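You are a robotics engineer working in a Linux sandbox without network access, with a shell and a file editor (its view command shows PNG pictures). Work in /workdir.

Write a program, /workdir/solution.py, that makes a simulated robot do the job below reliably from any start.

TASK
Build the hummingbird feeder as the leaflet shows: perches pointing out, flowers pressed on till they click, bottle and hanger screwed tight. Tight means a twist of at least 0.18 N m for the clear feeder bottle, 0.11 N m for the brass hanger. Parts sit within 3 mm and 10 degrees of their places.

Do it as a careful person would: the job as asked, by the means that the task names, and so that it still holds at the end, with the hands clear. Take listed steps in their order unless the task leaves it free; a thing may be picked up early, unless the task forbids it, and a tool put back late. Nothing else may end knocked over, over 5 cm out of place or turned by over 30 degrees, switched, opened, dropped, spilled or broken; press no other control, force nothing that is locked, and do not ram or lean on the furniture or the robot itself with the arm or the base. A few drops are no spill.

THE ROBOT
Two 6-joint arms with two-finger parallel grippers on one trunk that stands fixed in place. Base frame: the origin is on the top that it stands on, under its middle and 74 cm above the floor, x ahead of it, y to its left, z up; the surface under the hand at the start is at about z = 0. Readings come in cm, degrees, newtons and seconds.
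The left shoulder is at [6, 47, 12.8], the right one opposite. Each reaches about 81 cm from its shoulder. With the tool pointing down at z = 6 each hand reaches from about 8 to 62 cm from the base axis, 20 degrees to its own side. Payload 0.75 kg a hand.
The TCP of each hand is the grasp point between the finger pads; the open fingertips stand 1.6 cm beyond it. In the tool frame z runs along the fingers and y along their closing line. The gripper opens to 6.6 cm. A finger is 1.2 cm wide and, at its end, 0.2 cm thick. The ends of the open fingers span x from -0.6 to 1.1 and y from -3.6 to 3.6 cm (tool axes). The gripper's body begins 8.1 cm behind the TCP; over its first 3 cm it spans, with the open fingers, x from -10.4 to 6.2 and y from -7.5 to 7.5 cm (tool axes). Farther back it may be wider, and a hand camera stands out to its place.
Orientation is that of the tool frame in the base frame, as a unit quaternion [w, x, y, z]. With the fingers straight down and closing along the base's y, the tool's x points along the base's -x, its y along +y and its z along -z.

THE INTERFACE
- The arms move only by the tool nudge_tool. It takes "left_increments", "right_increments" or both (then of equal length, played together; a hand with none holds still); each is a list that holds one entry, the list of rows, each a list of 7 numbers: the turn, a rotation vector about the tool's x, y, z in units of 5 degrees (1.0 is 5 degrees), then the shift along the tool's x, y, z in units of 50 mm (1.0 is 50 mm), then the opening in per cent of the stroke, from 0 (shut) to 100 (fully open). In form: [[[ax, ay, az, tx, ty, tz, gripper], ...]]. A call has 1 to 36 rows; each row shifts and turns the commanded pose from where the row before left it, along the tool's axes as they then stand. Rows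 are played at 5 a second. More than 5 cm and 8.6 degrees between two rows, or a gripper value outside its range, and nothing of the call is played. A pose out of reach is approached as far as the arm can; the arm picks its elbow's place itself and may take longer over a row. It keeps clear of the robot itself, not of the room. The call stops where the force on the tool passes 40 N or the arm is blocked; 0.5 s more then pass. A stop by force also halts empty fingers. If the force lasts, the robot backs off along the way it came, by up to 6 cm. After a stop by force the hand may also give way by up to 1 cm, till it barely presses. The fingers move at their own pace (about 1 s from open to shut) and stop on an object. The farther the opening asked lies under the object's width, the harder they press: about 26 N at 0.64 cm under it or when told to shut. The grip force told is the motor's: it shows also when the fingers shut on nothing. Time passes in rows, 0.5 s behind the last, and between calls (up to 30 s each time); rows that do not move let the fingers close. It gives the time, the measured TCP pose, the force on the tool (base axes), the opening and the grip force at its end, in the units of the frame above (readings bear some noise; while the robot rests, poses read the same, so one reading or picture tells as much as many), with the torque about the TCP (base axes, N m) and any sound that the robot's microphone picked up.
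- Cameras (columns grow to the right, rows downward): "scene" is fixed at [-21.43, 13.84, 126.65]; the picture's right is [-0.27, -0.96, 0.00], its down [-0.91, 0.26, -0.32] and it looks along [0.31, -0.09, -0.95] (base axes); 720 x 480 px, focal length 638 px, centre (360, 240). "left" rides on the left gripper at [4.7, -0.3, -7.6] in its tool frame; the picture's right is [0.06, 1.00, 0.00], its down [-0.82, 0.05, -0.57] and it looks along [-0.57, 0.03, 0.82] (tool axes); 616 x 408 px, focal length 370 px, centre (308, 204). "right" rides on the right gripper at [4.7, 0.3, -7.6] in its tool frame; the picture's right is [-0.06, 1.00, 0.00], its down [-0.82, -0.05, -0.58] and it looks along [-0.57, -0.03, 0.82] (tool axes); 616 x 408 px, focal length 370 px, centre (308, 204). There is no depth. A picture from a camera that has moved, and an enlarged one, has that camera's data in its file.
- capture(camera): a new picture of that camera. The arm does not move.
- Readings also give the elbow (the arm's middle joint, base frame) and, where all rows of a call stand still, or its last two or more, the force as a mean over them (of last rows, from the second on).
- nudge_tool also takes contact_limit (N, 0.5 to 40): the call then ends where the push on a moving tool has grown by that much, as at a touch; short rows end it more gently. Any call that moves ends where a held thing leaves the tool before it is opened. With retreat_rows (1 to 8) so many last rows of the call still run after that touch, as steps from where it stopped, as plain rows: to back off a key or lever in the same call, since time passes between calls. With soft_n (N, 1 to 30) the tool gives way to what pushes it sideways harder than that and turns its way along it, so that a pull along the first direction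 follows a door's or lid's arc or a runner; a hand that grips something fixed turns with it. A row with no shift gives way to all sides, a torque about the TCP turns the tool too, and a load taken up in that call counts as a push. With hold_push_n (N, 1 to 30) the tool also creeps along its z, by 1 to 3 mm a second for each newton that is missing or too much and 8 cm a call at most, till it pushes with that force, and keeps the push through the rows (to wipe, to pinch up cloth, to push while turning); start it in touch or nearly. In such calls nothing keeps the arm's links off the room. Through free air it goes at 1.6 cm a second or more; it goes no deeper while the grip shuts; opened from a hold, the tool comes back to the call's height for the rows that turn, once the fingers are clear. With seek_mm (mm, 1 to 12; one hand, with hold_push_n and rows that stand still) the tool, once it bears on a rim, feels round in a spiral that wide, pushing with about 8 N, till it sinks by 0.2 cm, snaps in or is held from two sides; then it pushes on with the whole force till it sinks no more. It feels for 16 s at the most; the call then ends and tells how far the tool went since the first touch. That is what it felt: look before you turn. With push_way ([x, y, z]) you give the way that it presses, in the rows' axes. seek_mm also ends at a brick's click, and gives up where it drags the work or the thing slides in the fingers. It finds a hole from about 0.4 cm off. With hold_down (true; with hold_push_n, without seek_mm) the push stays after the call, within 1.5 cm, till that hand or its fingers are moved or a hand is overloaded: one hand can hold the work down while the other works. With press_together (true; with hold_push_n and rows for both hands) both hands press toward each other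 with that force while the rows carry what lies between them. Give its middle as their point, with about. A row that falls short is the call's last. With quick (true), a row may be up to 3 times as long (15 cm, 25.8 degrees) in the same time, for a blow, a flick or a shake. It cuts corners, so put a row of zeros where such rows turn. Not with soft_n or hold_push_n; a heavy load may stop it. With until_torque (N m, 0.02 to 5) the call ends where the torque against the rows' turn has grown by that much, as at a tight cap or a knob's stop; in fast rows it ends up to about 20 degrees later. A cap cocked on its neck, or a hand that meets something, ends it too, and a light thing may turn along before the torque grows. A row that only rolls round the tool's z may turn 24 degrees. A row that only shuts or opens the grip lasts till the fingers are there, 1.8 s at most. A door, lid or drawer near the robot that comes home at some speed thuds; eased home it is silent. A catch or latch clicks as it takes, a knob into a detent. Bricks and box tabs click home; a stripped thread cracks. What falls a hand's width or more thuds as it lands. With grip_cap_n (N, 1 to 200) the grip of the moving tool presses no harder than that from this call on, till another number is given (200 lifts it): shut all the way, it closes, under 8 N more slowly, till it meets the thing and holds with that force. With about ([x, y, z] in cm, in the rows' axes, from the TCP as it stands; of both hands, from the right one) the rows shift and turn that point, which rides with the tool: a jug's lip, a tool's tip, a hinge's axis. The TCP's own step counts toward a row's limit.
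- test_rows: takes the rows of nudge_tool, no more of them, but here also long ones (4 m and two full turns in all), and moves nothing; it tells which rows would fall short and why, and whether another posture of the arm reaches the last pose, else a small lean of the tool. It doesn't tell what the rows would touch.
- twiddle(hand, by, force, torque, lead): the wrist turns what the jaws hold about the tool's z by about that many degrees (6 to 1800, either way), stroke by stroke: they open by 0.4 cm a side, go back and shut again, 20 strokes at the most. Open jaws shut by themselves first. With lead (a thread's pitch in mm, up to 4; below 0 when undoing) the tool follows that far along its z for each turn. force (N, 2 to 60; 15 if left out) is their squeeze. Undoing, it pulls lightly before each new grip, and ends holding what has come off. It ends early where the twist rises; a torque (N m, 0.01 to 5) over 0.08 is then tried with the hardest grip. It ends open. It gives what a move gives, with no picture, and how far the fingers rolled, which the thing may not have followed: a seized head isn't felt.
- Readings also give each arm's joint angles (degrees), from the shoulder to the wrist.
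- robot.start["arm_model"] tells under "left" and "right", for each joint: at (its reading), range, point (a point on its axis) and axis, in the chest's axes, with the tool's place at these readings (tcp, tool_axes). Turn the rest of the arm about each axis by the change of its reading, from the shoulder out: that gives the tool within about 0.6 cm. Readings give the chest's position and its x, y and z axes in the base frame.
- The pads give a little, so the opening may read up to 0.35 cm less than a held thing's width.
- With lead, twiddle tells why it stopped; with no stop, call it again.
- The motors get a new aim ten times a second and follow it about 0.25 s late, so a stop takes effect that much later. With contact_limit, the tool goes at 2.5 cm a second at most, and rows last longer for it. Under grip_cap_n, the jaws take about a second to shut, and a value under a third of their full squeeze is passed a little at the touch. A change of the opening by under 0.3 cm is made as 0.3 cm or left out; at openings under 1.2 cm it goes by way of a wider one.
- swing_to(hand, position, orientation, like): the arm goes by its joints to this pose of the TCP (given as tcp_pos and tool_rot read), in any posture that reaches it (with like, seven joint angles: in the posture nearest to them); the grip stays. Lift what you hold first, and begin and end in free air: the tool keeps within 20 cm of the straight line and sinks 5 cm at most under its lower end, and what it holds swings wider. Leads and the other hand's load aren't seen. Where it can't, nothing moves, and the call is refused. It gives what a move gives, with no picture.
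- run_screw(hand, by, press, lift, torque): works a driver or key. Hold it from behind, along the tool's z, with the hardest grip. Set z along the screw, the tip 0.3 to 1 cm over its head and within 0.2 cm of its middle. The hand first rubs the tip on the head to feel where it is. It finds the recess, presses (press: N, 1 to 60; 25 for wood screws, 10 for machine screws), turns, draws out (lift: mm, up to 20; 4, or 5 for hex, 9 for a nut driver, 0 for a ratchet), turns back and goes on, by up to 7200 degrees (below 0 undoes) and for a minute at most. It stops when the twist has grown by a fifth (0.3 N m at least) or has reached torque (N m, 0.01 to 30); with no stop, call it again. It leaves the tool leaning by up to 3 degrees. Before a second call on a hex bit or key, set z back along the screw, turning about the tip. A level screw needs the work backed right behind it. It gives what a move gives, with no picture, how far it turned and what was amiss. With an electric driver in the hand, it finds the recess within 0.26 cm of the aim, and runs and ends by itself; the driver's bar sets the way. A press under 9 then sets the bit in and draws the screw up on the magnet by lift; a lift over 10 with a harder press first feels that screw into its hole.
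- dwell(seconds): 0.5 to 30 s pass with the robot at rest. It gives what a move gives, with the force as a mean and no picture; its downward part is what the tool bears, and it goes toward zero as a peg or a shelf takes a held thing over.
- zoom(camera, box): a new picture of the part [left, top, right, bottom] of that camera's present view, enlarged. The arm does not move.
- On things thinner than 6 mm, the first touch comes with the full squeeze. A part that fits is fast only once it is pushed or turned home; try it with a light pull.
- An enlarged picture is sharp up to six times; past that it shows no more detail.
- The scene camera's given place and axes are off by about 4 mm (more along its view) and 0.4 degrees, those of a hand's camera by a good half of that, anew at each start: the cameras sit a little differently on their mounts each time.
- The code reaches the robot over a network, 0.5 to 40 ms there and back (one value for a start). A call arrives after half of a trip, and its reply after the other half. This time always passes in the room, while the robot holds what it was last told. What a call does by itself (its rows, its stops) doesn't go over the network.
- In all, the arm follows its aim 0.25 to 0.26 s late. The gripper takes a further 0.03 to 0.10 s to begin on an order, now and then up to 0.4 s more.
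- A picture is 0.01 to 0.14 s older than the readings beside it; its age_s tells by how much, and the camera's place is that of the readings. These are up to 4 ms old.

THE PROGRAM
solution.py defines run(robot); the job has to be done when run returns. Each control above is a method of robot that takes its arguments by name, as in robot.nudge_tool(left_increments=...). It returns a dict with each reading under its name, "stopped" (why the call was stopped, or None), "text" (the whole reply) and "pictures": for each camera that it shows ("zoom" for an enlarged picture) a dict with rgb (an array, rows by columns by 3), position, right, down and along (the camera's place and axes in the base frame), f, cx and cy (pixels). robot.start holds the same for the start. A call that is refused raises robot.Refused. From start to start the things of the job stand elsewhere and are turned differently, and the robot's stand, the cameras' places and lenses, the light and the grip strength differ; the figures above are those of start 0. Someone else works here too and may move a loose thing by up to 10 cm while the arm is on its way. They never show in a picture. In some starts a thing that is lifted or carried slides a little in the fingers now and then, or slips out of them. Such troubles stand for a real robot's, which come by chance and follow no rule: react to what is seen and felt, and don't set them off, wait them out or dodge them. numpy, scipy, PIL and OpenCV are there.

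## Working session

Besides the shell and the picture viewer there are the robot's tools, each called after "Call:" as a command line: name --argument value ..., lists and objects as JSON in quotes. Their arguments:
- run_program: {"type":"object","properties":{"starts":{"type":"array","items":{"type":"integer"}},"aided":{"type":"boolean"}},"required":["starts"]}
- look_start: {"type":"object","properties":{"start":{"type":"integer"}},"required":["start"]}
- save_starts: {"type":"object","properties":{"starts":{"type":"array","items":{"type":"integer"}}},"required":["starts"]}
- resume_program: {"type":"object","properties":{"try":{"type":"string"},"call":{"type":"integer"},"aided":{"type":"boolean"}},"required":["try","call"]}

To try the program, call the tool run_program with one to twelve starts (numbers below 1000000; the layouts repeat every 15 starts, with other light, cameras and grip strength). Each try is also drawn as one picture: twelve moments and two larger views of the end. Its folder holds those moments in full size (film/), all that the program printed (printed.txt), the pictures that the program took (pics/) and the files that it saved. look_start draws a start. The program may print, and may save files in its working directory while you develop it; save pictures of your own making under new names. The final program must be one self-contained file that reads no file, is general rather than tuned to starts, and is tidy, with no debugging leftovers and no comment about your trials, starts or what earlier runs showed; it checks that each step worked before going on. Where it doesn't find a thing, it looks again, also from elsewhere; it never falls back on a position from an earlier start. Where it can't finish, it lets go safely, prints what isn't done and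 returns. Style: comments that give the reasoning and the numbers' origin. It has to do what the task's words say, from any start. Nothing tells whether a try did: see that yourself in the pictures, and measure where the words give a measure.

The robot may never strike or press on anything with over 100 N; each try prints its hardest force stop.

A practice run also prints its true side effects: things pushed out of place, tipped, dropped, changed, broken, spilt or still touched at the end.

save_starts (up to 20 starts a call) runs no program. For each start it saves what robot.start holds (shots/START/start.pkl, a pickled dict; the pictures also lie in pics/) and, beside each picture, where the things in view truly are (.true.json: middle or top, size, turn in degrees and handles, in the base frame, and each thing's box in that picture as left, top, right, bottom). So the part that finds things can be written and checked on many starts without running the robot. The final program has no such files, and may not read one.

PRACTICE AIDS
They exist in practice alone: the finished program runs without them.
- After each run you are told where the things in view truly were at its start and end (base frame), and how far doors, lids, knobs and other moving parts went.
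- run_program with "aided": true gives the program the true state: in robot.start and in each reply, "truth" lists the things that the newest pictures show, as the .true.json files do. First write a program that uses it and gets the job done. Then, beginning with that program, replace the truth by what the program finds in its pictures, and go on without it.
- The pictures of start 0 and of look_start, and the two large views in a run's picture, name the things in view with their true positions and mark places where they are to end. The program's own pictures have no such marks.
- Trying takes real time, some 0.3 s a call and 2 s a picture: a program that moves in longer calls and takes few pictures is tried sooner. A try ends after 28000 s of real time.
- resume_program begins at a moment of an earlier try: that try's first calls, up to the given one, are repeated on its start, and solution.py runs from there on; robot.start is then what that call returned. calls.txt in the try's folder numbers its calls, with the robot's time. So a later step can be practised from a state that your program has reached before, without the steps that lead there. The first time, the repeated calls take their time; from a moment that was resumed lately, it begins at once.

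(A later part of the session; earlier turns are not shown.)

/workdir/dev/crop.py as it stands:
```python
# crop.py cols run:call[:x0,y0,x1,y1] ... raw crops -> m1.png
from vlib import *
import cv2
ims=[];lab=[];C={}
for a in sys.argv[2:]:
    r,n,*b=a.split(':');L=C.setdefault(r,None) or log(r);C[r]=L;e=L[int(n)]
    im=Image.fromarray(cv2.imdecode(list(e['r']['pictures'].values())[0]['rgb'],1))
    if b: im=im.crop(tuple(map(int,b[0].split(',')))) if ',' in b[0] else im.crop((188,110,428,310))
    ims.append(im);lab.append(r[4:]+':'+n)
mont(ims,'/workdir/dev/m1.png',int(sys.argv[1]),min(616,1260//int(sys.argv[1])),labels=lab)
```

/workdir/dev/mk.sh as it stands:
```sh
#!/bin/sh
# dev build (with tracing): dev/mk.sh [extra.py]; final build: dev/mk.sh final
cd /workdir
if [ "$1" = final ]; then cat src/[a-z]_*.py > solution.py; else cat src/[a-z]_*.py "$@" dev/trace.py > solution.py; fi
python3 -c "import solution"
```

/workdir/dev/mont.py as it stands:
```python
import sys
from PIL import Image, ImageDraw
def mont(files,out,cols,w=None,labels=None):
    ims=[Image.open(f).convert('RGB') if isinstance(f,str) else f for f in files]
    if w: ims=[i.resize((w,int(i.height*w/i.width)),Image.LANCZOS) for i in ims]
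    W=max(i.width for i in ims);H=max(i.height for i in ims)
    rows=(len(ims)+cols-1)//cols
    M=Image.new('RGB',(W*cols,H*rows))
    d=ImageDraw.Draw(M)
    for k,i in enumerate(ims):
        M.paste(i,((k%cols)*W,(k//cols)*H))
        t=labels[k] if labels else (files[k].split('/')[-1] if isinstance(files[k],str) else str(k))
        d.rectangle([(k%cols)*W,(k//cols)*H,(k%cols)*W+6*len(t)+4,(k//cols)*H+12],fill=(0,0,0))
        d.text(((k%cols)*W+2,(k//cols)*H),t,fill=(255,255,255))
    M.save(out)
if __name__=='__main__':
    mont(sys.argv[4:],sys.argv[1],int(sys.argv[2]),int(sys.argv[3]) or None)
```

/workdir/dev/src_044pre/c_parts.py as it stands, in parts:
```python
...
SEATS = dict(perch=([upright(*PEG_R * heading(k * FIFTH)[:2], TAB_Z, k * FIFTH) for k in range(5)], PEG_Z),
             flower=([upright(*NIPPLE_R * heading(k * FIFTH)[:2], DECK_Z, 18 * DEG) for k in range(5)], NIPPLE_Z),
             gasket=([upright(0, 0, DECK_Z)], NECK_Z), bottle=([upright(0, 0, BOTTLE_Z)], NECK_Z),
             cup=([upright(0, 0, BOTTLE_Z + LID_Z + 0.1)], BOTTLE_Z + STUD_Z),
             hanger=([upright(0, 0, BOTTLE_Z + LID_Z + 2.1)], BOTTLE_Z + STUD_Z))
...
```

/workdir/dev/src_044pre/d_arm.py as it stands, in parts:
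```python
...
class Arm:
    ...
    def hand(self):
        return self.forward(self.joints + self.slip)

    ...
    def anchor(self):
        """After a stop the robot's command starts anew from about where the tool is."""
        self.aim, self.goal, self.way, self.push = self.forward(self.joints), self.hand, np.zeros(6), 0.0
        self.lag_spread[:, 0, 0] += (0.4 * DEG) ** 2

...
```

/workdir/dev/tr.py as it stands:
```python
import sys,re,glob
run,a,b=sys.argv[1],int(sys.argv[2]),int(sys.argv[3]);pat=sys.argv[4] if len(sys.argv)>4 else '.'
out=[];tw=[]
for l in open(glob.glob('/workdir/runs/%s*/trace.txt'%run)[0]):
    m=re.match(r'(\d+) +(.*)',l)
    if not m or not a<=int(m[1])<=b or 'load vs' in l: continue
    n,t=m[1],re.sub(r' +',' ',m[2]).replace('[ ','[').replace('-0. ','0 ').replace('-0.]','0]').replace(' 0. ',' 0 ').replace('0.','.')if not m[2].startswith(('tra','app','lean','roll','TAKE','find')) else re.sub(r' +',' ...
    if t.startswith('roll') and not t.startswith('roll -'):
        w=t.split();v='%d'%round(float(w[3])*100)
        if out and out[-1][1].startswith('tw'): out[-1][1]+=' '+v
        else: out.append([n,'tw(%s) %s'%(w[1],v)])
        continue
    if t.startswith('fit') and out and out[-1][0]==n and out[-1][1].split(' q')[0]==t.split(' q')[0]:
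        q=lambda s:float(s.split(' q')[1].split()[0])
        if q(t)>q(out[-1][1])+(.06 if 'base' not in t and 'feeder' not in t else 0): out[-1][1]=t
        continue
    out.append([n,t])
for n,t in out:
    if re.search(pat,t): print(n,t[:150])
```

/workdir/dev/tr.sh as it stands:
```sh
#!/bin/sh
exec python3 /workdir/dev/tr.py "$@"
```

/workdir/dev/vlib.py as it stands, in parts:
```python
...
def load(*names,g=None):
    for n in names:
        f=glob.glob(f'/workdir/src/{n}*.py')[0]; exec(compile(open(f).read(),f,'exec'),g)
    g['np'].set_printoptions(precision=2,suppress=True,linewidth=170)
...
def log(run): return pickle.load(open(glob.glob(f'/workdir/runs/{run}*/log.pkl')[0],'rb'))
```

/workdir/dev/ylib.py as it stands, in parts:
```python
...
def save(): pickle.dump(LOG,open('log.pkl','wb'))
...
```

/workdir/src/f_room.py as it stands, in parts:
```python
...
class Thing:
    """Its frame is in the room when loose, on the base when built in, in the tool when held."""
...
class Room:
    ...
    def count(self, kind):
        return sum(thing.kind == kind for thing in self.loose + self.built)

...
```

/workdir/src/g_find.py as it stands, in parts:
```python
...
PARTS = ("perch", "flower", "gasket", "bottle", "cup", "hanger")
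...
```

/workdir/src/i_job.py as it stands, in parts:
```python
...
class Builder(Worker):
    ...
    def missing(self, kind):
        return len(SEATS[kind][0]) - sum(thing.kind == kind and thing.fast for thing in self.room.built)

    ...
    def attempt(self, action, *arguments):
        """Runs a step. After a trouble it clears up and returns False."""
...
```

Call:
run_program --starts '[137,145,146,147,148,149,150,151,152,153]'

```text
start 137: the program ran to its end; ended at 893 s after 602 calls; force stops 0; side effects: none; picture: runs/046_start137/film.png
truly, at the start (base frame, cm): feeder base middle [20.1, 4.9, 2.0], turned -105.0 degrees; green perch middle [18.6, 21.5, 0.8], turned -102.0 degrees; green perch middle [10.0, 33.8, 0.8], turned -109.0 degrees; green perch middle [31.1, 36.9, 0.8], turned -79.0 degrees; green perch middle [27.3, 20.1, 0.8], turned -49.0 degrees; green perch middle [18.6, 34.7, 0.8], turned -118.0 degrees; black gasket middle [4.0, -11.8, 2.0], turned -103.0 degrees; red ant guard cup middle [1.8, -23.4, 1.0], turned -57.0 degrees; yellow flower middle [-1.5, 13.6, 0.8], turned -98.0 degrees; yellow flower middle [2.8, 18.5, 0.8], turned -89.0 degrees; yellow flower middle [4.3, 33.4, 0.8], turned -80.0 degrees; yellow flower middle [9.4, 19.8, 0.8], turned -66.0 degrees; yellow flower middle [13.4, 27.7, 0.8], turned -77.0 degrees; clear feeder bottle middle [24.1, -18.1, 7.1], turned -91.0 degrees; brass hanger middle [-1.4, -30.6, 2.1], turned -80.0 degrees; leaflet middle [47.5, 6.8, 13.3], turned -76.0 degrees
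truly, at the end (base frame, cm): feeder base middle [19.8, -4.1, 2.0], turned -119.0 degrees; green perch middle [21.9, 4.2, 1.6], turned 79.0 degrees; green perch middle [24.0, -12.1, 1.6], turned -65.0 degrees; green perch middle [28.8, -3.3, 1.6], turned 7.0 degrees; green perch middle [12.7, -0.1, 1.6], turned 151.0 degrees; green perch middle [13.9, -10.2, 1.6], turned -137.0 degrees; red ant guard cup middle [20.3, -4.3, 14.8], turned -80.0 degrees; yellow flower middle [16.9, -7.5, 3.0], turned -119.0 degrees; yellow flower middle [16.2, -2.1, 3.0], turned 169.0 degrees; yellow flower middle [22.2, -8.5, 3.0], turned 24.0 degrees; yellow flower middle [21.1, 0.2, 3.0], turned 25.0 degrees; yellow flower middle [24.8, -3.7, 3.0], turned 25.0 degrees; clear feeder bottle middle [20.2, -4.3, 9.7], turned -91.0 degrees; brass hanger middle [20.2, -4.3, 17.9], turned 159.0 degrees
602 The feeder is built.

start 145: the program ran to its end; ended at 1068 s after 743 calls; force stops 0; side effects: none; picture: runs/046_start145/film.png
truly, at the start (base frame, cm): feeder base middle [16.1, 7.1, 2.0], turned -98.0 degrees; green perch middle [18.3, 21.9, 0.8], turned -94.0 degrees; green perch middle [20.8, 28.5, 0.8], turned -74.0 degrees; green perch middle [27.1, 20.7, 0.8], turned -79.0 degrees; green perch middle [38.5, 25.0, 0.8], turned -67.0 degrees; black gasket middle [9.1, -9.8, 2.0], turned -104.0 degrees; red ant guard cup middle [9.8, -21.6, 1.0], turned -87.0 degrees; yellow flower middle [-0.3, 9.9, 0.8], turned -69.0 degrees; yellow flower middle [3.6, 26.3, 0.8], turned -120.0 degrees; yellow flower middle [9.9, 34.5, 0.8], turned -115.0 degrees; yellow flower middle [4.0, 20.9, 0.8], turned -93.0 degrees; yellow flower middle [8.9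, 24.6, 0.8], turned -83.0 degrees; clear feeder bottle middle [17.8, -19.3, 7.1], turned -103.0 degrees; brass hanger middle [-1.1, -23.5, 2.1], turned -99.0 degrees; leaflet middle [45.1, -7.8, 13.3], turned -103.0 degrees
truly, at the end (base frame, cm): feeder base middle [23.8, -1.0, 2.0], turned 90.0 degrees; green perch middle [16.3, 4.1, 1.6], turned 144.0 degrees; green perch middle [16.2, -6.1, 1.6], turned -144.0 degrees; green perch middle [31.9, -1.1, 1.6], turned 0.0 degrees; green perch middle [26.0, 7.2, 1.6], turned 72.0 degrees; red ant guard cup middle [23.2, -1.0, 14.8], turned 126.0 degrees; yellow flower middle [24.6, -5.4, 3.0], turned 88.0 degrees; yellow flower middle [27.9, -1.1, 3.0], turned 18.0 degrees; yellow flower middle [19.5, 1.7, 3.0], turned 161.0 degrees; yellow flower middle [24.7, 3.3, 3.0], turned 90.0 degrees; yellow flower middle [19.5, -3.7, 3.0], turned -125.0 degrees; clear feeder bottle middle [23.3, -1.0, 9.7], turned 102.0 degrees; brass hanger middle [23.3, -1.0, 17.9], turned 20.0 degrees
162 Trouble: the perch is not seen on its seat.
743 The feeder is built.

start 146: the program ran to its end; ended at 895 s after 604 calls; force stops 0; side effects: none; picture: runs/046_start146/film.png
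truly, at the start (base frame, cm): feeder base middle [18.6, 0.6, 2.0], turned -75.0 degrees; green perch middle [15.9, 17.5, 0.8], turned -88.0 degrees; green perch middle [20.4, 23.9, 0.8], turned -87.0 degrees; green perch middle [17.4, 32.2, 0.8], turned -106.0 degrees; green perch middle [24.9, 15.2, 0.8], turned -103.0 degrees; green perch middle [29.8, 31.4, 0.8], turned -114.0 degrees; black gasket middle [6.6, -19.6, 2.0], turned -102.0 degrees; red ant guard cup middle [17.5, -17.7, 1.0], turned -122.0 degrees; yellow flower middle [-0.9, 12.4, 0.8], turned -70.0 degrees; yellow flower middle [2.2, 18.9, 0.8], turned -97.0 degrees; yellow flower middle [3.8, 31.9, 0.8], turned -119.0 degrees; yellow flower middle [8.4, 16.9, 0.8], turned -72.0 degrees; yellow flower middle [6.9, 23.3, 0.8], turned -111.0 degrees; clear feeder bottle middle [26.6, -14.8, 7.1], turned -114.0 degrees; brass hanger middle [-2.5, -29.4, 2.1], turned -107.0 degrees
truly, at the end (base frame, cm): feeder base middle [18.6, -4.4, 2.0], turned -94.0 degrees; green perch middle [26.4, 0.2, 1.6], turned 32.0 degrees; green perch middle [17.0, 4.0, 1.6], turned 104.0 degrees; green perch middle [15.9, -12.5, 1.6], turned -112.0 degrees; green perch middle [25.8, -9.9, 1.6], turned -40.0 degrees; green perch middle [10.5, -3.9, 1.6], turned 176.0 degrees; black gasket middle [19.1, -4.3, 2.4], turned -11.0 degrees; red ant guard cup middle [19.1, -4.5, 14.8], turned 151.0 degrees; yellow flower middle [22.6, -7.3, 3.0], turned 122.0 degrees; yellow flower middle [17.9, 0.0, 3.0], turned 123.0 degrees; yellow flower middle [17.4, -8.7, 3.0], turned 49.0 degrees; yellow flower middle [23.0, -1.9, 3.0], turned 50.0 degrees; yellow flower middle [14.5, -4.1, 3.0], turned -165.0 degrees;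 clear feeder bottle middle [19.1, -4.4, 9.7], turned -120.0 degrees; brass hanger middle [19.1, -4.4, 17.9], turned -167.0 degrees
604 The feeder is built.

start 147: the program ran to its end; ended at 950 s after 638 calls; force stops 0; side effects: none; picture: runs/046_start147/film.png
truly, at the start (base frame, cm): feeder base middle [17.4, -0.3, 2.0], turned -87.0 degrees; green perch middle [18.2, 17.2, 0.8], turned -94.0 degrees; green perch middle [10.0, 28.6, 0.8], turned -113.0 degrees; green perch middle [29.0, 34.1, 0.8], turned -85.0 degrees; green perch middle [34.5, 14.7, 0.8], turned -90.0 degrees; green perch middle [41.0, 14.4, 0.8], turned -99.0 degrees; black gasket middle [1.2, -12.4, 2.0], turned -85.0 degrees; red ant guard cup middle [16.0, -33.6, 1.0], turned -101.0 degrees; yellow flower middle [-0.1, 16.1, 0.8], turned -67.0 degrees; yellow flower middle [3.1, 8.7, 0.8], turned -127.0 degrees; yellow flower middle [-1.3, 22.9, 0.8], turned -72.0 degrees; yellow flower middle [8.5, 12.0, 0.8], turned -110.0 degrees; yellow flower middle [11.4, 22.5, 0.8], turned -102.0 degrees; clear feeder bottle middle [21.0, -13.9, 7.1], turned -99.0 degrees; brass hanger middle [14.1, -22.9, 2.1], turned -58.0 degrees; leaflet middle [46.3, -13.9, 13.3], turned -95.0 degrees
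truly, at the end (base frame, cm): feeder base middle [17.7, 1.1, 2.0], turned -45.0 degrees; green perch middle [19.4, 10.1, 1.6], turned 81.0 degrees; green perch middle [10.4, 5.4, 1.6], turned 153.0 degrees; green perch middle [12.0, -4.6, 1.6], turned -135.0 degrees; green perch middle [22.1, -6.2, 1.6], turned -63.0 degrees; red ant guard cup middle [18.2, 1.5, 14.8], turned 130.0 degrees; yellow flower middle [14.9, -1.8, 3.0], turned -44.0 degrees; yellow flower middle [22.7, 2.3, 3.0], turned -45.0 degrees; yellow flower middle [14.0, 3.6, 3.0], turned 172.0 degrees; yellow flower middle [20.2, -2.6, 3.0], turned -44.0 degrees; yellow flower middle [18.8, 6.1, 3.0], turned 100.0 degrees; clear feeder bottle middle [18.1, 1.5, 9.7], turned -54.0 degrees; brass hanger middle [18.1, 1.5, 17.9], turned -112.0 degrees; leaflet middle [46.3, -13.9, 13.3], turned -95.0 degrees
638 The feeder is built.

start 148: the program ran to its end; ended at 1300 s after 841 calls; force stops 0; side effects: none; picture: runs/046_start148/film.png
truly, at the start (base frame, cm): feeder base middle [14.4, 5.9, 2.0], turned -89.0 degrees; green perch middle [16.9, 20.7, 0.8], turned -99.0 degrees; green perch middle [17.4, 29.2, 0.8], turned -107.0 degrees; green perch middle [18.1, 35.8, 0.8], turned -83.0 degrees; green perch middle [27.1, 17.0, 0.8], turned -89.0 degrees; green perch middle [26.8, 34.3, 0.8], turned -72.0 degrees; black gasket middle [8.1, -8.1, 2.0], turned -81.0 degrees; red ant guard cup middle [13.9, -26.6, 1.0], turned -78.0 degrees; yellow flower middle [2.3, 10.1, 0.8], turned -122.0 degrees; yellow flower middle [-0.2, 25.5, 0.8], turned -104.0 degrees; yellow flower middle [3.4, 33.6, 0.8], turned -108.0 degrees; yellow flower middle [7.3,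 20.6, 0.8], turned -104.0 degrees; yellow flower middle [7.6, 26.5, 0.8], turned -82.0 degrees; clear feeder bottle middle [18.3, -7.9, 7.1], turned -91.0 degrees; brass hanger middle [-1.9, -24.4, 2.1], turned -129.0 degrees
truly, at the end (base frame, cm): feeder base middle [21.6, 0.3, 2.0], turned -173.0 degrees; green perch middle [27.6, -6.6, 1.6], turned -47.0 degrees; green perch middle [17.5, -7.9, 1.6], turned -119.0 degrees; green perch middle [13.2, 1.3, 1.6], turned 169.0 degrees; green perch middle [20.6, 8.3, 1.6], turned 97.0 degrees; green perch middle [29.5, 3.5, 1.6], turned 25.0 degrees; red ant guard cup middle [21.6, -0.2, 14.8], turned 115.0 degrees; yellow flower middle [21.1, 4.3, 3.0], turned -29.0 degrees; yellow flower middle [25.8, 1.7, 3.0], turned 44.0 degrees; yellow flower middle [19.4, -4.3, 3.0], turned -173.0 degrees; yellow flower middle [24.8, -3.6, 3.0], turned -28.0 degrees; yellow flower middle [17.1, 0.6, 3.0], turned -172.0 degrees; clear feeder bottle middle [21.7, -0.3, 9.7], turned 92.0 degrees; brass hanger middle [21.7, -0.3, 17.9], turned 115.0 degrees
82 Trouble: the perch is no longer where it was.
841 The feeder is built.

start 149: the program ran to its end; ended at 1047 s after 686 calls; force stops 0; side effects: none; picture: runs/046_start149/film.png
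truly, at the start (base frame, cm): feeder base middle [15.0, 1.5, 2.0], turned -99.0 degrees; green perch middle [16.4, 19.7, 0.8], turned -106.0 degrees; green perch middle [19.1, 28.3, 0.8], turned -78.0 degrees; green perch middle [19.7, 41.5, 0.8], turned -101.0 degrees; green perch middle [24.3, 17.8, 0.8], turned -77.0 degrees; green perch middle [30.7, 30.9, 0.8], turned -72.0 degrees; black gasket middle [5.4, -18.5, 2.0], turned -84.0 degrees; red ant guard cup middle [22.4, -29.4, 1.0], turned -75.0 degrees; yellow flower middle [-0.4, 14.3, 0.8], turned -64.0 degrees; yellow flower middle [-0.3, 26.4, 0.8], turned -106.0 degrees; yellow flower middle [2.9, 31.9, 0.8], turned -72.0 degrees; yellow flower middle [10.0, 13.9, 0.8], turned -86.0 degrees; yellow flower middle [10.6, 29.4, 0.8], turned -124.0 degrees; clear feeder bottle middle [16.6, -18.8, 7.1], turned -66.0 degrees; brass hanger middle [1.6, -29.4, 2.1], turned -110.0 degrees
truly, at the end (base frame, cm): feeder base middle [20.3, -4.0, 2.0], turned -113.0 degrees; green perch middle [12.9, -0.8, 1.6], turned 157.0 degrees; green perch middle [21.7, 4.4, 1.6], turned 85.0 degrees; green perch middle [25.3, -11.7, 1.6], turned -59.0 degrees; green perch middle [29.2, -2.3, 1.6], turned 13.0 degrees; green perch middle [15.1, -10.7, 1.6], turned -131.0 degrees; red ant guard cup middle [20.8, -4.3, 14.8], turned -62.0 degrees; yellow flower middle [21.2, 0.3, 3.0], turned 103.0 degrees; yellow flower middle [16.6, -2.4, 3.0], turned 176.0 degrees; yellow flower middle [23.2, -8.2, 3.0], turned -42.0 degrees; yellow flower middle [25.3, -3.2, 3.0], turned 30.0 degrees; yellow flower middle [17.8, -7.7, 3.0], turned 102.0 degrees; clear feeder bottle middle [20.8, -4.2, 9.7], turned -62.0 degrees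; brass hanger middle [20.8, -4.2, 17.9], turned 177.0 degrees
261 Trouble: the fingers missed the flower.
686 The feeder is built.

start 150: the program ran to its end; ended at 871 s after 590 calls; force stops 0; side effects: none; picture: runs/046_start150/film.png
truly, at the start (base frame, cm): feeder base middle [17.6, 4.3, 2.0], turned -81.0 degrees; green perch middle [18.2, 21.4, 0.8], turned -127.0 degrees; green perch middle [20.5, 30.3, 0.8], turned -82.0 degrees; green perch middle [19.7, 37.2, 0.8], turned -117.0 degrees; green perch middle [25.6, 22.0, 0.8], turned -97.0 degrees; green perch middle [27.3, 30.9, 0.8], turned -88.0 degrees; black gasket middle [4.1, -14.1, 2.0], turned -96.0 degrees; red ant guard cup middle [17.8, -24.1, 1.0], turned -79.0 degrees; yellow flower middle [4.1, 16.2, 0.8], turned -125.0 degrees; yellow flower middle [10.9, 30.8, 0.8], turned -80.0 degrees; yellow flower middle [-2.5, 32.1, 0.8], turned -96.0 degrees; yellow flower middle [3.9, 21.7, 0.8], turned -123.0 degrees; yellow flower middle [1.5, 27.5, 0.8], turned -105.0 degrees; clear feeder bottle middle [19.0, -15.3, 7.1], turned -120.0 degrees; brass hanger middle [5.0, -30.2, 2.1], turned -73.0 degrees; leaflet middle [43.6, 15.5, 13.3], turned -85.0 degrees
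truly, at the end (base frame, cm): feeder base middle [20.3, -2.4, 2.0], turned -101.0 degrees; green perch middle [12.3, -1.0, 1.6], turned 169.0 degrees; green perch middle [28.6, 1.2, 1.6], turned 26.0 degrees; green perch middle [19.6, 6.0, 1.6], turned 97.0 degrees; green perch middle [16.6, -10.1, 1.6], turned -119.0 degrees; red ant guard cup middle [20.7, -2.6, 14.8], turned -84.0 degrees; yellow flower middle [16.3, -1.7, 3.0], turned 115.0 degrees; yellow flower middle [23.9, -5.9, 3.0], turned -28.0 degrees; yellow flower middle [18.6, -6.6, 3.0], turned -100.0 degrees; yellow flower middle [24.9, -0.6, 3.0], turned 46.0 degrees; yellow flower middle [20.2, 2.0, 3.0], turned 116.0 degrees; clear feeder bottle middle [20.8, -2.5, 9.7], turned -132.0 degrees; brass hanger middle [20.8, -2.5, 17.9], turned -169.0 degrees; leaflet middle [43.6, 15.5, 13.3], turned -85.0 degrees
590 The feeder is built.

start 151: the program ran to its end; ended at 966 s after 657 calls; force stops 0; side effects: none; picture: runs/046_start151/film.png
truly, at the start (base frame, cm): feeder base middle [17.4, 4.5, 2.0], turned -60.0 degrees; green perch middle [16.7, 22.0, 0.8], turned -88.0 degrees; green perch middle [18.1, 29.4, 0.8], turned -83.0 degrees; green perch middle [10.8, 31.7, 0.8], turned -89.0 degrees; green perch middle [32.6, 16.9, 0.8], turned -71.0 degrees; green perch middle [33.7, 25.4, 0.8], turned -117.0 degrees; black gasket middle [-0.2, -15.4, 2.0], turned -108.0 degrees; red ant guard cup middle [22.5, -24.5, 1.0], turned -104.0 degrees; yellow flower middle [-1.3, 21.5, 0.8], turned -71.0 degrees; yellow flower middle [3.4, 24.3, 0.8], turned -89.0 degrees; yellow flower middle [2.0, 30.3, 0.8], turned -81.0 degrees; yellow flower middle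 [3.0, 14.4, 0.8], turned -91.0 degrees; yellow flower middle [9.9, 22.9, 0.8], turned -88.0 degrees; clear feeder bottle middle [30.0, -15.7, 7.1], turned -67.0 degrees; brass hanger middle [4.0, -29.2, 2.1], turned -55.0 degrees; leaflet middle [48.8, -11.6, 13.3], turned -92.0 degrees
truly, at the end (base frame, cm): feeder base middle [19.3, -3.3, 2.0], turned -149.0 degrees; green perch middle [27.6, -7.1, 1.6], turned -23.0 degrees; green perch middle [18.9, -12.4, 1.6], turned -95.0 degrees; green perch middle [15.1, 3.7, 1.6], turned 121.0 degrees; green perch middle [25.3, 2.8, 1.6], turned 49.0 degrees; green perch middle [11.2, -5.7, 1.6], turned -167.0 degrees; red ant guard cup middle [19.6, -3.8, 14.8], turned -79.0 degrees; yellow flower middle [23.8, -5.5, 3.0], turned -4.0 degrees; yellow flower middle [15.1, -4.8, 3.0], turned -148.0 degrees; yellow flower middle [19.2, -8.3, 3.0], turned -149.0 degrees; yellow flower middle [22.6, -0.3, 3.0], turned -5.0 degrees; yellow flower middle [17.2, 0.2, 3.0], turned 140.0 degrees; clear feeder bottle middle [19.6, -3.7, 9.7], turned -79.0 degrees; brass hanger middle [19.6, -3.7, 17.9], turned 68.0 degrees
186 Trouble: the perch is not seen on its seat.
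657 The feeder is built.

start 152: the program ran to its end; ended at 1046 s after 707 calls; force stops 0; side effects: none; picture: runs/046_start152/film.png
truly, at the start (base frame, cm): feeder base middle [20.1, 4.9, 2.0], turned -105.0 degrees; green perch middle [18.6, 21.5, 0.8], turned -102.0 degrees; green perch middle [10.0, 33.8, 0.8], turned -109.0 degrees; green perch middle [31.1, 36.9, 0.8], turned -79.0 degrees; green perch middle [27.3, 20.1, 0.8], turned -49.0 degrees; green perch middle [18.6, 34.7, 0.8], turned -118.0 degrees; black gasket middle [4.0, -11.8, 2.0], turned -103.0 degrees; red ant guard cup middle [1.8, -23.4, 1.0], turned -57.0 degrees; yellow flower middle [-1.5, 13.6, 0.8], turned -98.0 degrees; yellow flower middle [2.8, 18.5, 0.8], turned -89.0 degrees; yellow flower middle [4.3, 33.4, 0.8], turned -80.0 degrees; yellow flower middle [9.4, 19.8, 0.8], turned -66.0 degrees; yellow flower middle [13.4, 27.7, 0.8], turned -77.0 degrees; clear feeder bottle middle [24.1, -18.1, 7.1], turned -91.0 degrees; brass hanger middle [-1.4, -30.6, 2.1], turned -80.0 degrees
truly, at the end (base frame, cm): feeder base middle [19.3, -2.8, 2.0], turned -142.0 degrees; green perch middle [24.4, 4.0, 1.6], turned 56.0 degrees; green perch middle [20.1, -11.9, 1.6], turned -88.0 degrees; green perch middle [28.0, -5.5, 1.6], turned -16.0 degrees; green perch middle [14.3, 3.6, 1.6], turned 128.0 degrees; green perch middle [11.5, -6.3, 1.6], turned -160.0 degrees; red ant guard cup middle [19.7, -3.3, 14.8], turned -102.0 degrees; yellow flower middle [15.3, -4.9, 3.0], turned -142.0 degrees; yellow flower middle [16.8, 0.4, 3.0], turned 147.0 degrees; yellow flower middle [19.8, -7.8, 3.0], turned 2.0 degrees; yellow flower middle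 [22.2, 0.6, 3.0], turned 3.0 degrees; yellow flower middle [24.1, -4.5, 3.0], turned 2.0 degrees; clear feeder bottle middle [19.6, -3.2, 9.7], turned -115.0 degrees; brass hanger middle [19.6, -3.2, 17.9], turned -31.0 degrees
499 Trouble: the hanger has slid in the fingers.
707 The feeder is built.

start 153: the program ran to its end; ended at 877 s after 604 calls; force stops 0; side effects: none; picture: runs/046_start153/film.png
truly, at the start (base frame, cm): feeder base middle [17.4, 5.7, 2.0], turned -114.0 degrees; green perch middle [21.0, 21.4, 0.8], turned -98.0 degrees; green perch middle [18.1, 29.5, 0.8], turned -88.0 degrees; green perch middle [25.4, 36.8, 0.8], turned -59.0 degrees; green perch middle [31.8, 21.6, 0.8], turned -95.0 degrees; green perch middle [30.2, 28.7, 0.8], turned -86.0 degrees; black gasket middle [3.3, -18.2, 2.0], turned -69.0 degrees; red ant guard cup middle [14.7, -30.7, 1.0], turned -95.0 degrees; yellow flower middle [3.2, 9.0, 0.8], turned -104.0 degrees; yellow flower middle [3.7, 19.7, 0.8], turned -94.0 degrees; yellow flower middle [-0.6, 24.9, 0.8], turned -67.0 degrees; yellow flower middle [11.4, 19.9, 0.8], turned -82.0 degrees; yellow flower middle [10.5, 28.7, 0.8], turned -116.0 degrees; clear feeder bottle middle [20.3, -20.0, 7.1], turned -68.0 degrees; brass hanger middle [6.8, -30.2, 2.1], turned -98.0 degrees; leaflet middle [51.5, -7.1, 13.3], turned -88.0 degrees
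truly, at the end (base frame, cm): feeder base middle [18.4, -3.8, 2.0], turned -126.0 degrees; green perch middle [11.8, -9.2, 1.6], turned -144.0 degrees; green perch middle [21.5, 4.1, 1.6], turned 72.0 degrees; green perch middle [27.5, -4.1, 1.6], turned 0.0 degrees; green perch middle [11.8, 1.0, 1.6], turned 144.0 degrees; green perch middle [21.5, -12.3, 1.6], turned -72.0 degrees; red ant guard cup middle [18.8, -4.1, 14.8], turned 24.0 degrees; yellow flower middle [20.2, -8.5, 3.0], turned -126.0 degrees; yellow flower middle [15.1, -1.4, 3.0], turned 162.0 degrees; yellow flower middle [15.1, -6.8, 3.0], turned -125.0 degrees; yellow flower middle [23.4, -4.1, 3.0], turned 19.0 degrees; yellow flower middle [20.2, 0.3, 3.0], turned -54.0 degrees; clear feeder bottle middle [18.8, -4.1, 9.7], turned -76.0 degrees; brass hanger middle [18.8, -4.1, 17.9], turned 165.0 degrees
604 The feeder is built.
```

```bash
cd /workdir; dev/tr.sh 046_start145 148 180 | cut -c1-170 | grep -vE "travel"; echo; dev/tr.sh 046_start151 174 203 | cut -c1-170 | grep -vE "travel"; cd dev; python3 crop.py 3 046_start145:162 046_start151:186 045_start136:164; ls ../runs/046_start145/film
```

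```text
148 fit perch q.77 [.7 -.1 3.9 .2 -1.2 -.2]
150 fit perch q.71 [.8 .1 3.4 -.6 -1.5 -.7]
150 fit base q.86 [-.1 -.3 1. 0 0 -.1]
150 miss .22
151 approach x1 p[10.3 12.3 4.3] e[0.2 -0.1 -0.3] F[0.3 -0.3 4.9] w1.50
152 fit perch q.74 [0 0 0 -.1 .1 -.1]
152 fit base q.88 [. .1 .3 0 . .4]
152 miss .09
153 approach x1 p[10.3 12.2 4.2] e[0.3 -0.5 -0.1] F[0. -1.4 4.7] w1.50
154 fit perch q.74 [0 0 . -.1 .3 -.1]
154 fit base q.87 [.2 -.1 .4 0 . 0 ]
154 miss .11
155 approach x1 p[10.3 12.2 4.3] e[0.1 -0.4 0.2] F[-0.2 -0.8 3.5] w1.50
156 fit perch q.74 [. 0 0 -.1 .2 -.1]
156 fit base q.88 [.1 -.1 .4 0 . 0 ]
156 miss .11
157 lean 0 p[10.2 12.3 3.4] e[-0.4 0.2 -0.4] F[0. -2.1 4.6] w1.50
158 lean 4 p[10.2 12.3 2.5] e[-1.2 0.7 -0.8] F[-0.83 -2.4 8.78] w1.50
160 grip 2.8 w 2.8 .1
162 fit base q.57 [-.1 -2.4 .1 0 0 0 ]
162 fit perch q.88 [2.1 -1.6 -1.8 0 .5 -.9]
162 PRINT Trouble: the perch is not seen on its seat.
162 RECOVER
164 grip 2.8 w 2.8 .0
167 fit base q.83 [-.1 2.6 .2 0 0 0 ]
167 ADD perch cpu 39
169 fit base q.82 [-.4 .2 .1 0 0 -.5]
169 fit perch q.96 [.7 .6 -2. -.4 .9 .1]
172 approach x2 p[10.3 12.2 2.9] e[-0.9 -0.3 0.5] F[0.7 -1. 4.1] w2.80
173 grip 0 w 1.5 25.1
174 lean 4 p[10.2 12.3 2.8] e[-1. 0.9 -2.2] F[0.65 -0.2 2.05] w1.50
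176 grip 2.8 w 2.8 .1
178 fit base q.83 [-.1 .4 .1 0 0 -.4]
178 fit perch q.96 [.7 .8 -1.9 -.5 .9 .1]
178 ADD flower cpu 39
178 TAKE flower left [4.03 20.71] pitch 0 lean 0
180 fit flower q.94 [-.5 -1.2 0 0 0 -.2]

174 approach x2 p[11.8 10.8 4.6] e[0.4 0.2 -0.1] F[0.4 -0.3 4.2] w1.50
175 fit perch q.75 [.7 0 .1 -.1 -.4 -.5]
175 fit base q.94 [-1. 0 .5 0 0 .1]
175 miss .09
179 approach x4 p[11.7 10.9 4.6] e[0.4 0.4 -0.2] F[0.2 -0.6 4.3] w1.50
180 fit perch q.78 [.7 0 .1 -.2 -.4 -.5]
180 fit base q.96 [-.4 -.3 .3 0 . -.2]
180 miss .06
181 lean 0 p[11.7 10.9 3.8] e[-0.2 -0.1 -0.2] F[-0.3 0.4 3.7] w1.50
182 lean 4 p[11.7 10.9 3. ] e[-0.5 -0.1 0.6] F[0.28 3.53 7.17] w1.50
184 grip 2.8 w 2.78 .1
186 fit base q.62 [2.1 -.5 .1 0 . -1.1]
186 fit perch q.93 [2. .2 -1. -.2 .6 .7]
186 PRINT Trouble: the perch is not seen on its seat.
186 RECOVER
188 grip 2.8 w 2.78 .1
191 fit base q.84 [-2.8 .3 .2 0 0 .6]
191 ADD perch cpu 37
193 fit base q.98 [.4 -.5 .1 0 0 .3]
193 fit perch q.88 [.7 .4 -1.5 -.1 .8 -.2]
196 approach x2 p[11.8 10.9 2.9] e[0.5 0.5 -0.4] F[0.8 -1.1 3.4] w2.78
197 grip 0 w 1.47 32.7
198 lean 4 p[11.8 11.1 2.8] e[0.4 2.2 -3. ] F[0.99 -1.25 2.77] w1.47
200 grip 2.8 w 2.78 .1
202 fit base q.77 [-1.1 .8 .1 0 0 -.9]
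202 fit perch q.89 [.6 .2 -.8 -.1 .6 0 ]
202 ADD flower cpu 37
202 TAKE flower left [2.95 24.62] pitch 0 lean 0
00_0s.png
01_36s.png
02_76s.png
03_133s.png
04_194s.png
05_269s.png
06_340s.png
07_467s.png
08_645s.png
09_849s.png
10_949s.png
11_1068s.png
```

View /workdir/dev/m1.png

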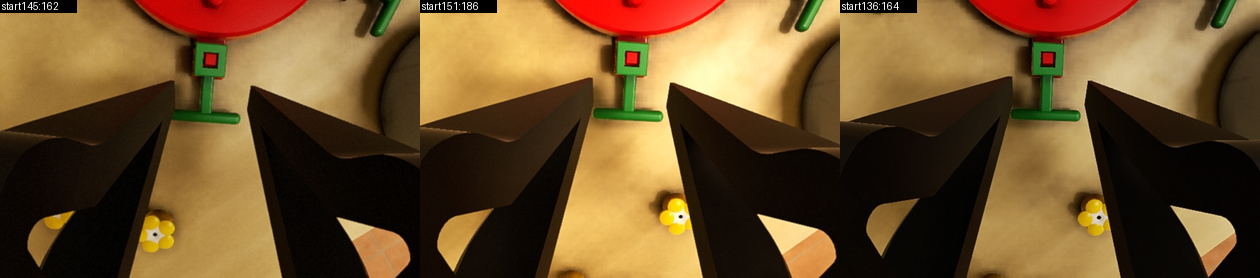

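```bash
cd /workdir; python3 - <<'E'
from PIL import Image
import pickle,cv2
ims=[]
for s in (145,147,150):
    L=pickle.load(open(f'runs/046_start{s}/log.pkl','rb'))
    caps=[e for e in L if e['call']=='capture']
    im=Image.open(f'runs/046_start{s}/film.png').crop((20,600,620,1000)).crop((150,60,500,330)).resize((420,324))
    ims.append(im)
    # a picture from just after the gasket went on
    n=[e['n'] for e in L if 'room' in e and any(k=='gasket' for k,_ in e['room']['built'])][0]
    e=[e for e in caps if e['n']<=n][-1]
    ims.append(Image.fromarray(cv2.imdecode(list(e['r']['pictures'].values())[0]['rgb'],1)).resize((420,278)))
W=Image.new('RGB',(1260,602))
for i,im in enumerate(ims): W.paste(im,(420*(i//2),324*(i%2)))
W.save('dev/m1.png')
E
```

```text
(no output)
```

View /workdir/dev/m1.png

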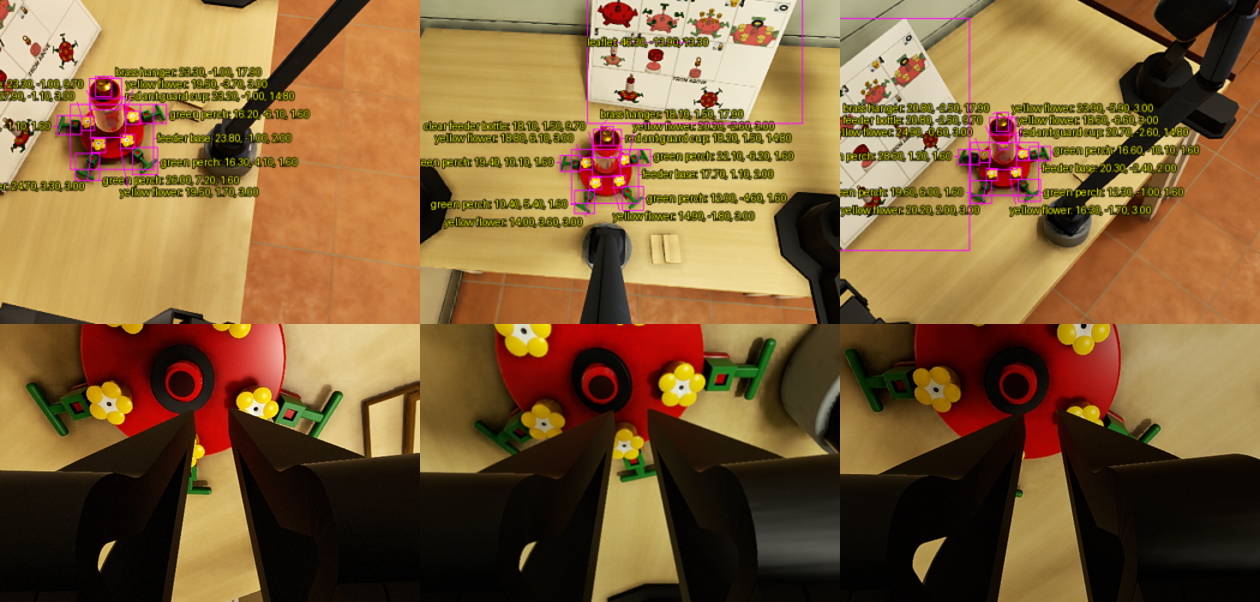

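```bash
cd /workdir/dev
cat > res.py <<'E'
# res.py RUN ADDCALL [lost kind]: dev build that restores the snapshot at ADDCALL, then recovers and goes on (use with resume_program)
import sys,pickle,base64,os
from vlib import log
import numpy as np
run,n=sys.argv[1],int(sys.argv[2]);lost=sys.argv[3] if len(sys.argv)>3 else None
L=log(run);st={k:v for k,v in L[0]['r'].items() if k!='pictures'}
def plain(x):
    if isinstance(x,np.ndarray): return x.tolist()
    if isinstance(x,dict): return {k:plain(v) for k,v in x.items()}
    if isinstance(x,(list,tuple)): return [plain(v) for v in x]
    if isinstance(x,np.generic): return x.item()
    return x
code='''
_S=%r
_ST=%r
_LOST=%r
_init=Builder.__init__
def _i(s,robot):
    now=robot.start;robot.start=dict(_ST,**now);_init(s,robot)
    T=lambda x:x and Thing(x[0],np.array(x[1]));R=s.room
    R.base,R.rest,R.leaflet=T(_S['base']),T(_S['rest']),np.array(_S['leaflet']);R.loose=[T(x) for x in _S['loose']];R.built=[T(x) for x in _S['built']]
    for t in R.built: t.fast=True
    for A,a in zip(s.arms,_S['arms']):
        A.slip,A.mount,A.gain=(np.array(a[k]) for k in ('slip','mount','gain'));A.goal=A.hand;A.opening=A.width;A.anchor()
    s.busy=min(s.arms,key=lambda A:abs(A.hand[1,3]))
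Builder.__init__=_i
def _b(s):
    R=s.room;counts={k:R.count(k) for k in PARTS}
    if _LOST:
        R.loose.remove([t for t in R.loose if t.kind==_LOST][0]);s.attempt(s.recover,counts)
    for kind in SEATS:
        troubles=0
        for _ in range(30):
            if s.missing(kind) and troubles<5: troubles+=not s.attempt(s.add,kind)
        if s.missing(kind) or kind==_LOST: return
Builder.build=_b
'''%(plain(L[n]['room']),plain(st),lost)
open('res_x.py','w').write(code);os.system('/workdir/dev/mk.sh /workdir/dev/res_x.py')
E
python3 res.py 045_start137 294 gasket
```

```text
(no output)
```

Call:
resume_program --try "045_start137" --call 306

```text
start 137: the program ran to its end; ended at 610 s after 54 calls; force stops 0; side effects: none; picture: runs/047_start137/film.png
truly, at the start (base frame, cm): feeder base middle [20.1, 4.9, 2.0], turned -105.0 degrees; green perch middle [18.6, 21.5, 0.8], turned -102.0 degrees; green perch middle [10.0, 33.8, 0.8], turned -109.0 degrees; green perch middle [31.1, 36.9, 0.8], turned -79.0 degrees; green perch middle [27.3, 20.1, 0.8], turned -49.0 degrees; green perch middle [18.6, 34.7, 0.8], turned -118.0 degrees; black gasket middle [4.0, -11.8, 2.0], turned -103.0 degrees; red ant guard cup middle [1.8, -23.4, 1.0], turned -57.0 degrees; yellow flower middle [-1.5, 13.6, 0.8], turned -98.0 degrees; yellow flower middle [2.8, 18.5, 0.8], turned -89.0 degrees; yellow flower middle [4.3, 33.4, 0.8], turned -80.0 degrees; yellow flower middle [9.4, 19.8, 0.8], turned -66.0 degrees; yellow flower middle [13.4, 27.7, 0.8], turned -77.0 degrees; clear feeder bottle middle [24.1, -18.1, 7.1], turned -91.0 degrees; brass hanger middle [-1.4, -30.6, 2.1], turned -80.0 degrees; leaflet middle [47.5, 6.8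, 13.3], turned -76.0 degrees
truly, at the end (base frame, cm): feeder base middle [19.6, -3.8, 2.0], turned -106.0 degrees; green perch middle [19.7, 4.7, 1.6], turned 92.0 degrees; green perch middle [25.4, -10.8, 1.6], turned -52.0 degrees; green perch middle [28.2, -1.0, 1.6], turned 20.0 degrees; green perch middle [11.8, -1.6, 1.6], turned 164.0 degrees; green perch middle [15.2, -11.2, 1.6], turned -124.0 degrees; black gasket middle [15.6, -20.0, 0.2], turned 47.0 degrees; red ant guard cup middle [1.8, -23.4, 1.0], turned -57.0 degrees; yellow flower middle [17.5, -7.8, 3.0], turned -106.0 degrees; yellow flower middle [15.6, -2.7, 3.0], turned -178.0 degrees; yellow flower middle [22.9, -7.6, 3.0], turned -34.0 degrees; yellow flower middle [19.9, 0.6, 3.0], turned 40.0 degrees; yellow flower middle [24.4, -2.4, 3.0], turned 38.0 degrees; clear feeder bottle middle [24.1, -18.1, 7.1], turned -91.0 degrees; brass hanger middle [-1.4, -30.6, 2.1], turned -80.0 degrees
31 Trouble: the right arm was stopped: out of reach.
45 Trouble: the right arm was stopped: out of reach.
49 Trouble: the right arm was stopped: out of reach.
53 Trouble: the right arm was stopped: out of reach.
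53 Stopped: Trouble("the hand can't get clear")
54 Stopped: Trouble('the right arm was stopped: out of reach')
54 Not built in: 1 x gasket, 1 x bottle, 1 x cup, 1 x hanger.
```

```bash
cd /workdir; cut -c1-260 runs/047_start137/trace.txt | head -80
```

```text
0 RECOVER
2     grip 1.3 w 1.3 0.0
4    travel right p[19.7 -3.5 23.6] e[-2.8  0.   1.9] F[ -2.6 -10.4  -4.4] w6.58 yaw 180
5       fit base q0.95 [-0.  -0.5  0.2 -0.  -0.  -0. ]
5 SEARCH gasket [18.04 -4.85 12.64]
6    travel right p[18.  -5.  25.6] e[0.5 0.4 1.6] F[-1.5 -3.1 -1.8] w6.58 yaw 0
8    travel right p[18.3 -4.6 25.4] e[ 1.1  1.  -0.2] F[0.8 1.5 4.2] w6.58 yaw 150
10    travel right p[17.7 -4.7 25.5] e[-1.4 -0.6  0.5] F[ 3.  11.3  4.2] w6.58 yaw 240
11    find gasket 
11    blobs [ 6.5 -3.   1. ]
12    travel right p[ 3.1 -9.8 18.2] e[ 1.5 -1.2 -0.6] F[-0.7  9.5  2.6] w6.58 yaw 60
14    travel right p[ 8.1 -5.   9.7] e[0.6 1.7 0.9] F[-1.2 -5.9  0.7] w6.58 yaw 120
16    travel right p[ 30.  -47.2  29.2] e[ 0.  -1.7 -8. ] F[-4.9  1.  -4.8] w6.58 yaw 0
17    travel left p[ 9.3  1.1 12.8] e[ 1.1  3.2 -5.5] F[-0.9  8.6 -1.2] w6.61 yaw -120
18    blobs [ 6.8 -2.5  1.2]
18    anyhow gasket 3 [ 6.75 -2.5   1.2 ] -> [ 5.97 -2.41  1.73] tilt 90 9s
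18       fit gasket q0.54 [-0.2 -0.  -0.1  0.2  0.  -0. ]
18       fit gasket q0.51 [-0.2  0.2 -0.3  0.5 -0.2  0. ]
18       fit gasket q0.64 [ 0.  -0.   0.  -0.1 -0.   0. ]
18     truth []
18 ADD gasket cpu 14
18 SHIFT gasket
18  TAKE gasket right [ 5.97 -2.41] pitch -44 lean 46
19    travel left p[29.9 46.8 30.5] e[-1.4 -2.1  5.1] F[-5.  -0.4 -6.4] w6.61 yaw -0
22    travel right p[ 5.1 -6.8  6.9] e[-13.4  10.3  10.1] F[ 1.3 -6.5  2.6] w1.62 yaw 259
23       fit gasket q0.60 [-0.3  0.2 -2.7  0.8 -0.6 -0.1]
26     approach x2 p[ 7.  -4.6  2.8] e[ 0.  -0.2 -0.3] F[ 0.  -6.2  3.7] w1.62
27     lean 3 p[ 7.2 -4.2  2.2] e[ 0.7 -1.1 -2.2] F[-0.18 -5.39  3.08] w1.62
28     grip 0 w 0.78 33.2
30       fit gasket q0.28 [ 2.2 -0.2  0.6  0.3  1.1 -0. ]
30       fit gasket q0.73 [ 0.7 -0.7  0.9  0.1  7.1 -0. ]
30      load vs taken [0. 0. 0. 0. 0. 0.]
31    !! None right hand out of reach, approached as far as the arm can: row 35 (row 35: joint 6 at its end (1 is at the shoulder); short by 0.3 cm and 4.0 degrees)
31 PRINT Trouble: the right arm was stopped: out of reach.
31 RECOVER
33    !! None right hand out of reach, approached as far as the arm can: row 2 (row 2: joint 6 at its end (1 is at the shoulder); short by 1.3 cm and 1.0 degrees)
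34    !! None right hand out of reach, approached as far as the arm can: row 1 (row 1: joint 6 at its end (1 is at the shoulder); short by 1.7 cm and 1.0 degrees)
35       fit gasket q0.86 [-0.1 -0.1  0.1  0.3  0.3 -0. ]
35       fit gasket q0.87 [-0.2 -0.5 -0.1  0.2  0.5 -0. ]
35      load vs taken [-0.1 -0.1  0.1  0.3  0.3 -0. ]
36    travel right p[ 14.8 -22.7   4.1] e[ 5.6 -1.3  1.3] F[0.6 0.9 3.6] w0.78 yaw 92
38     lean 2 p[ 14.6 -20.5   1.8] e[ 1.1 -0.1 -0.9] F[-1.34 -1.92  1.2 ] w0.78
40     grip 1.3 w 1.28 0.1
42       fit gasket q0.79 [-5.2 -0.2 -0.2  0.  -0.   0.3]
43     grip 1.3 w 1.28 0.0
45    !! None right hand out of reach, approached as far as the arm can: row 17 (row 17: joint 4 at its end (1 is at the shoulder); short by 0.1 cm and 6.0 degrees)
45 PRINT Trouble: the right arm was stopped: out of reach.
45 RECOVER
47     grip 6.6 w 6.61 0.1
49    !! None right hand out of reach, approached as far as the arm can: row 1 (row 1: joint 4 at its end (1 is at the shoulder); short by 0.7 cm and 3.0 degrees)
49 PRINT Trouble: the right arm was stopped: out of reach.
49 RECOVER
51     grip 6.6 w 6.61 0.2
53    !! None right hand out of reach, approached as far as the arm can: row 1 (row 1: joint 4 at its end (1 is at the shoulder); short by 1.9 cm and 3.0 degrees)
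53 PRINT Trouble: the right arm was stopped: out of reach.
53 Traceback (most recent call last):
  File "solution.py", line 1871, in run
    stage()
    ~~~~~^^
  File "solution.py", line 1897, in _b
    if s.missing(kind) and troubles<5: troubles+=not s.attempt(s.add,kind)
                                                     ~~~~~~~~~^^^^^^^^^^^^
  File "solution.py", line 1835, in attempt
    raise Trouble("the hand can't get clear")
<run_path>.Trouble: the hand can't get clear

53 PRINT Stopped: Trouble("the hand can't get clear")
54    !! None right hand out of reach, approached as far as the arm can: row 23 (row 23: joint 4, 5 at its end (1 is at the shoulder); short by 0.9 cm and 7.0 degrees)
54 Traceback (most recent call last):
  File "solution.py", line 1871, in run
    stage()
    ~~~~~^^
  File "solution.py", line 1864, in withdraw
    self.park(arm)
    ~~~~~~~~~^^^^^
  File "solution.py", line 1145, in park
    self.travel(arm, hand_pose((30, 47 * arm.sign, 30), 0))
    ~~~~~~~~~~~^^^^^^^^^^^^^^^^^^^^^^^^^^^^^^^^^^^^^^^^^^^^
  File "solution.py", line 1953, in g
    out=f(self,*a,**k)
```

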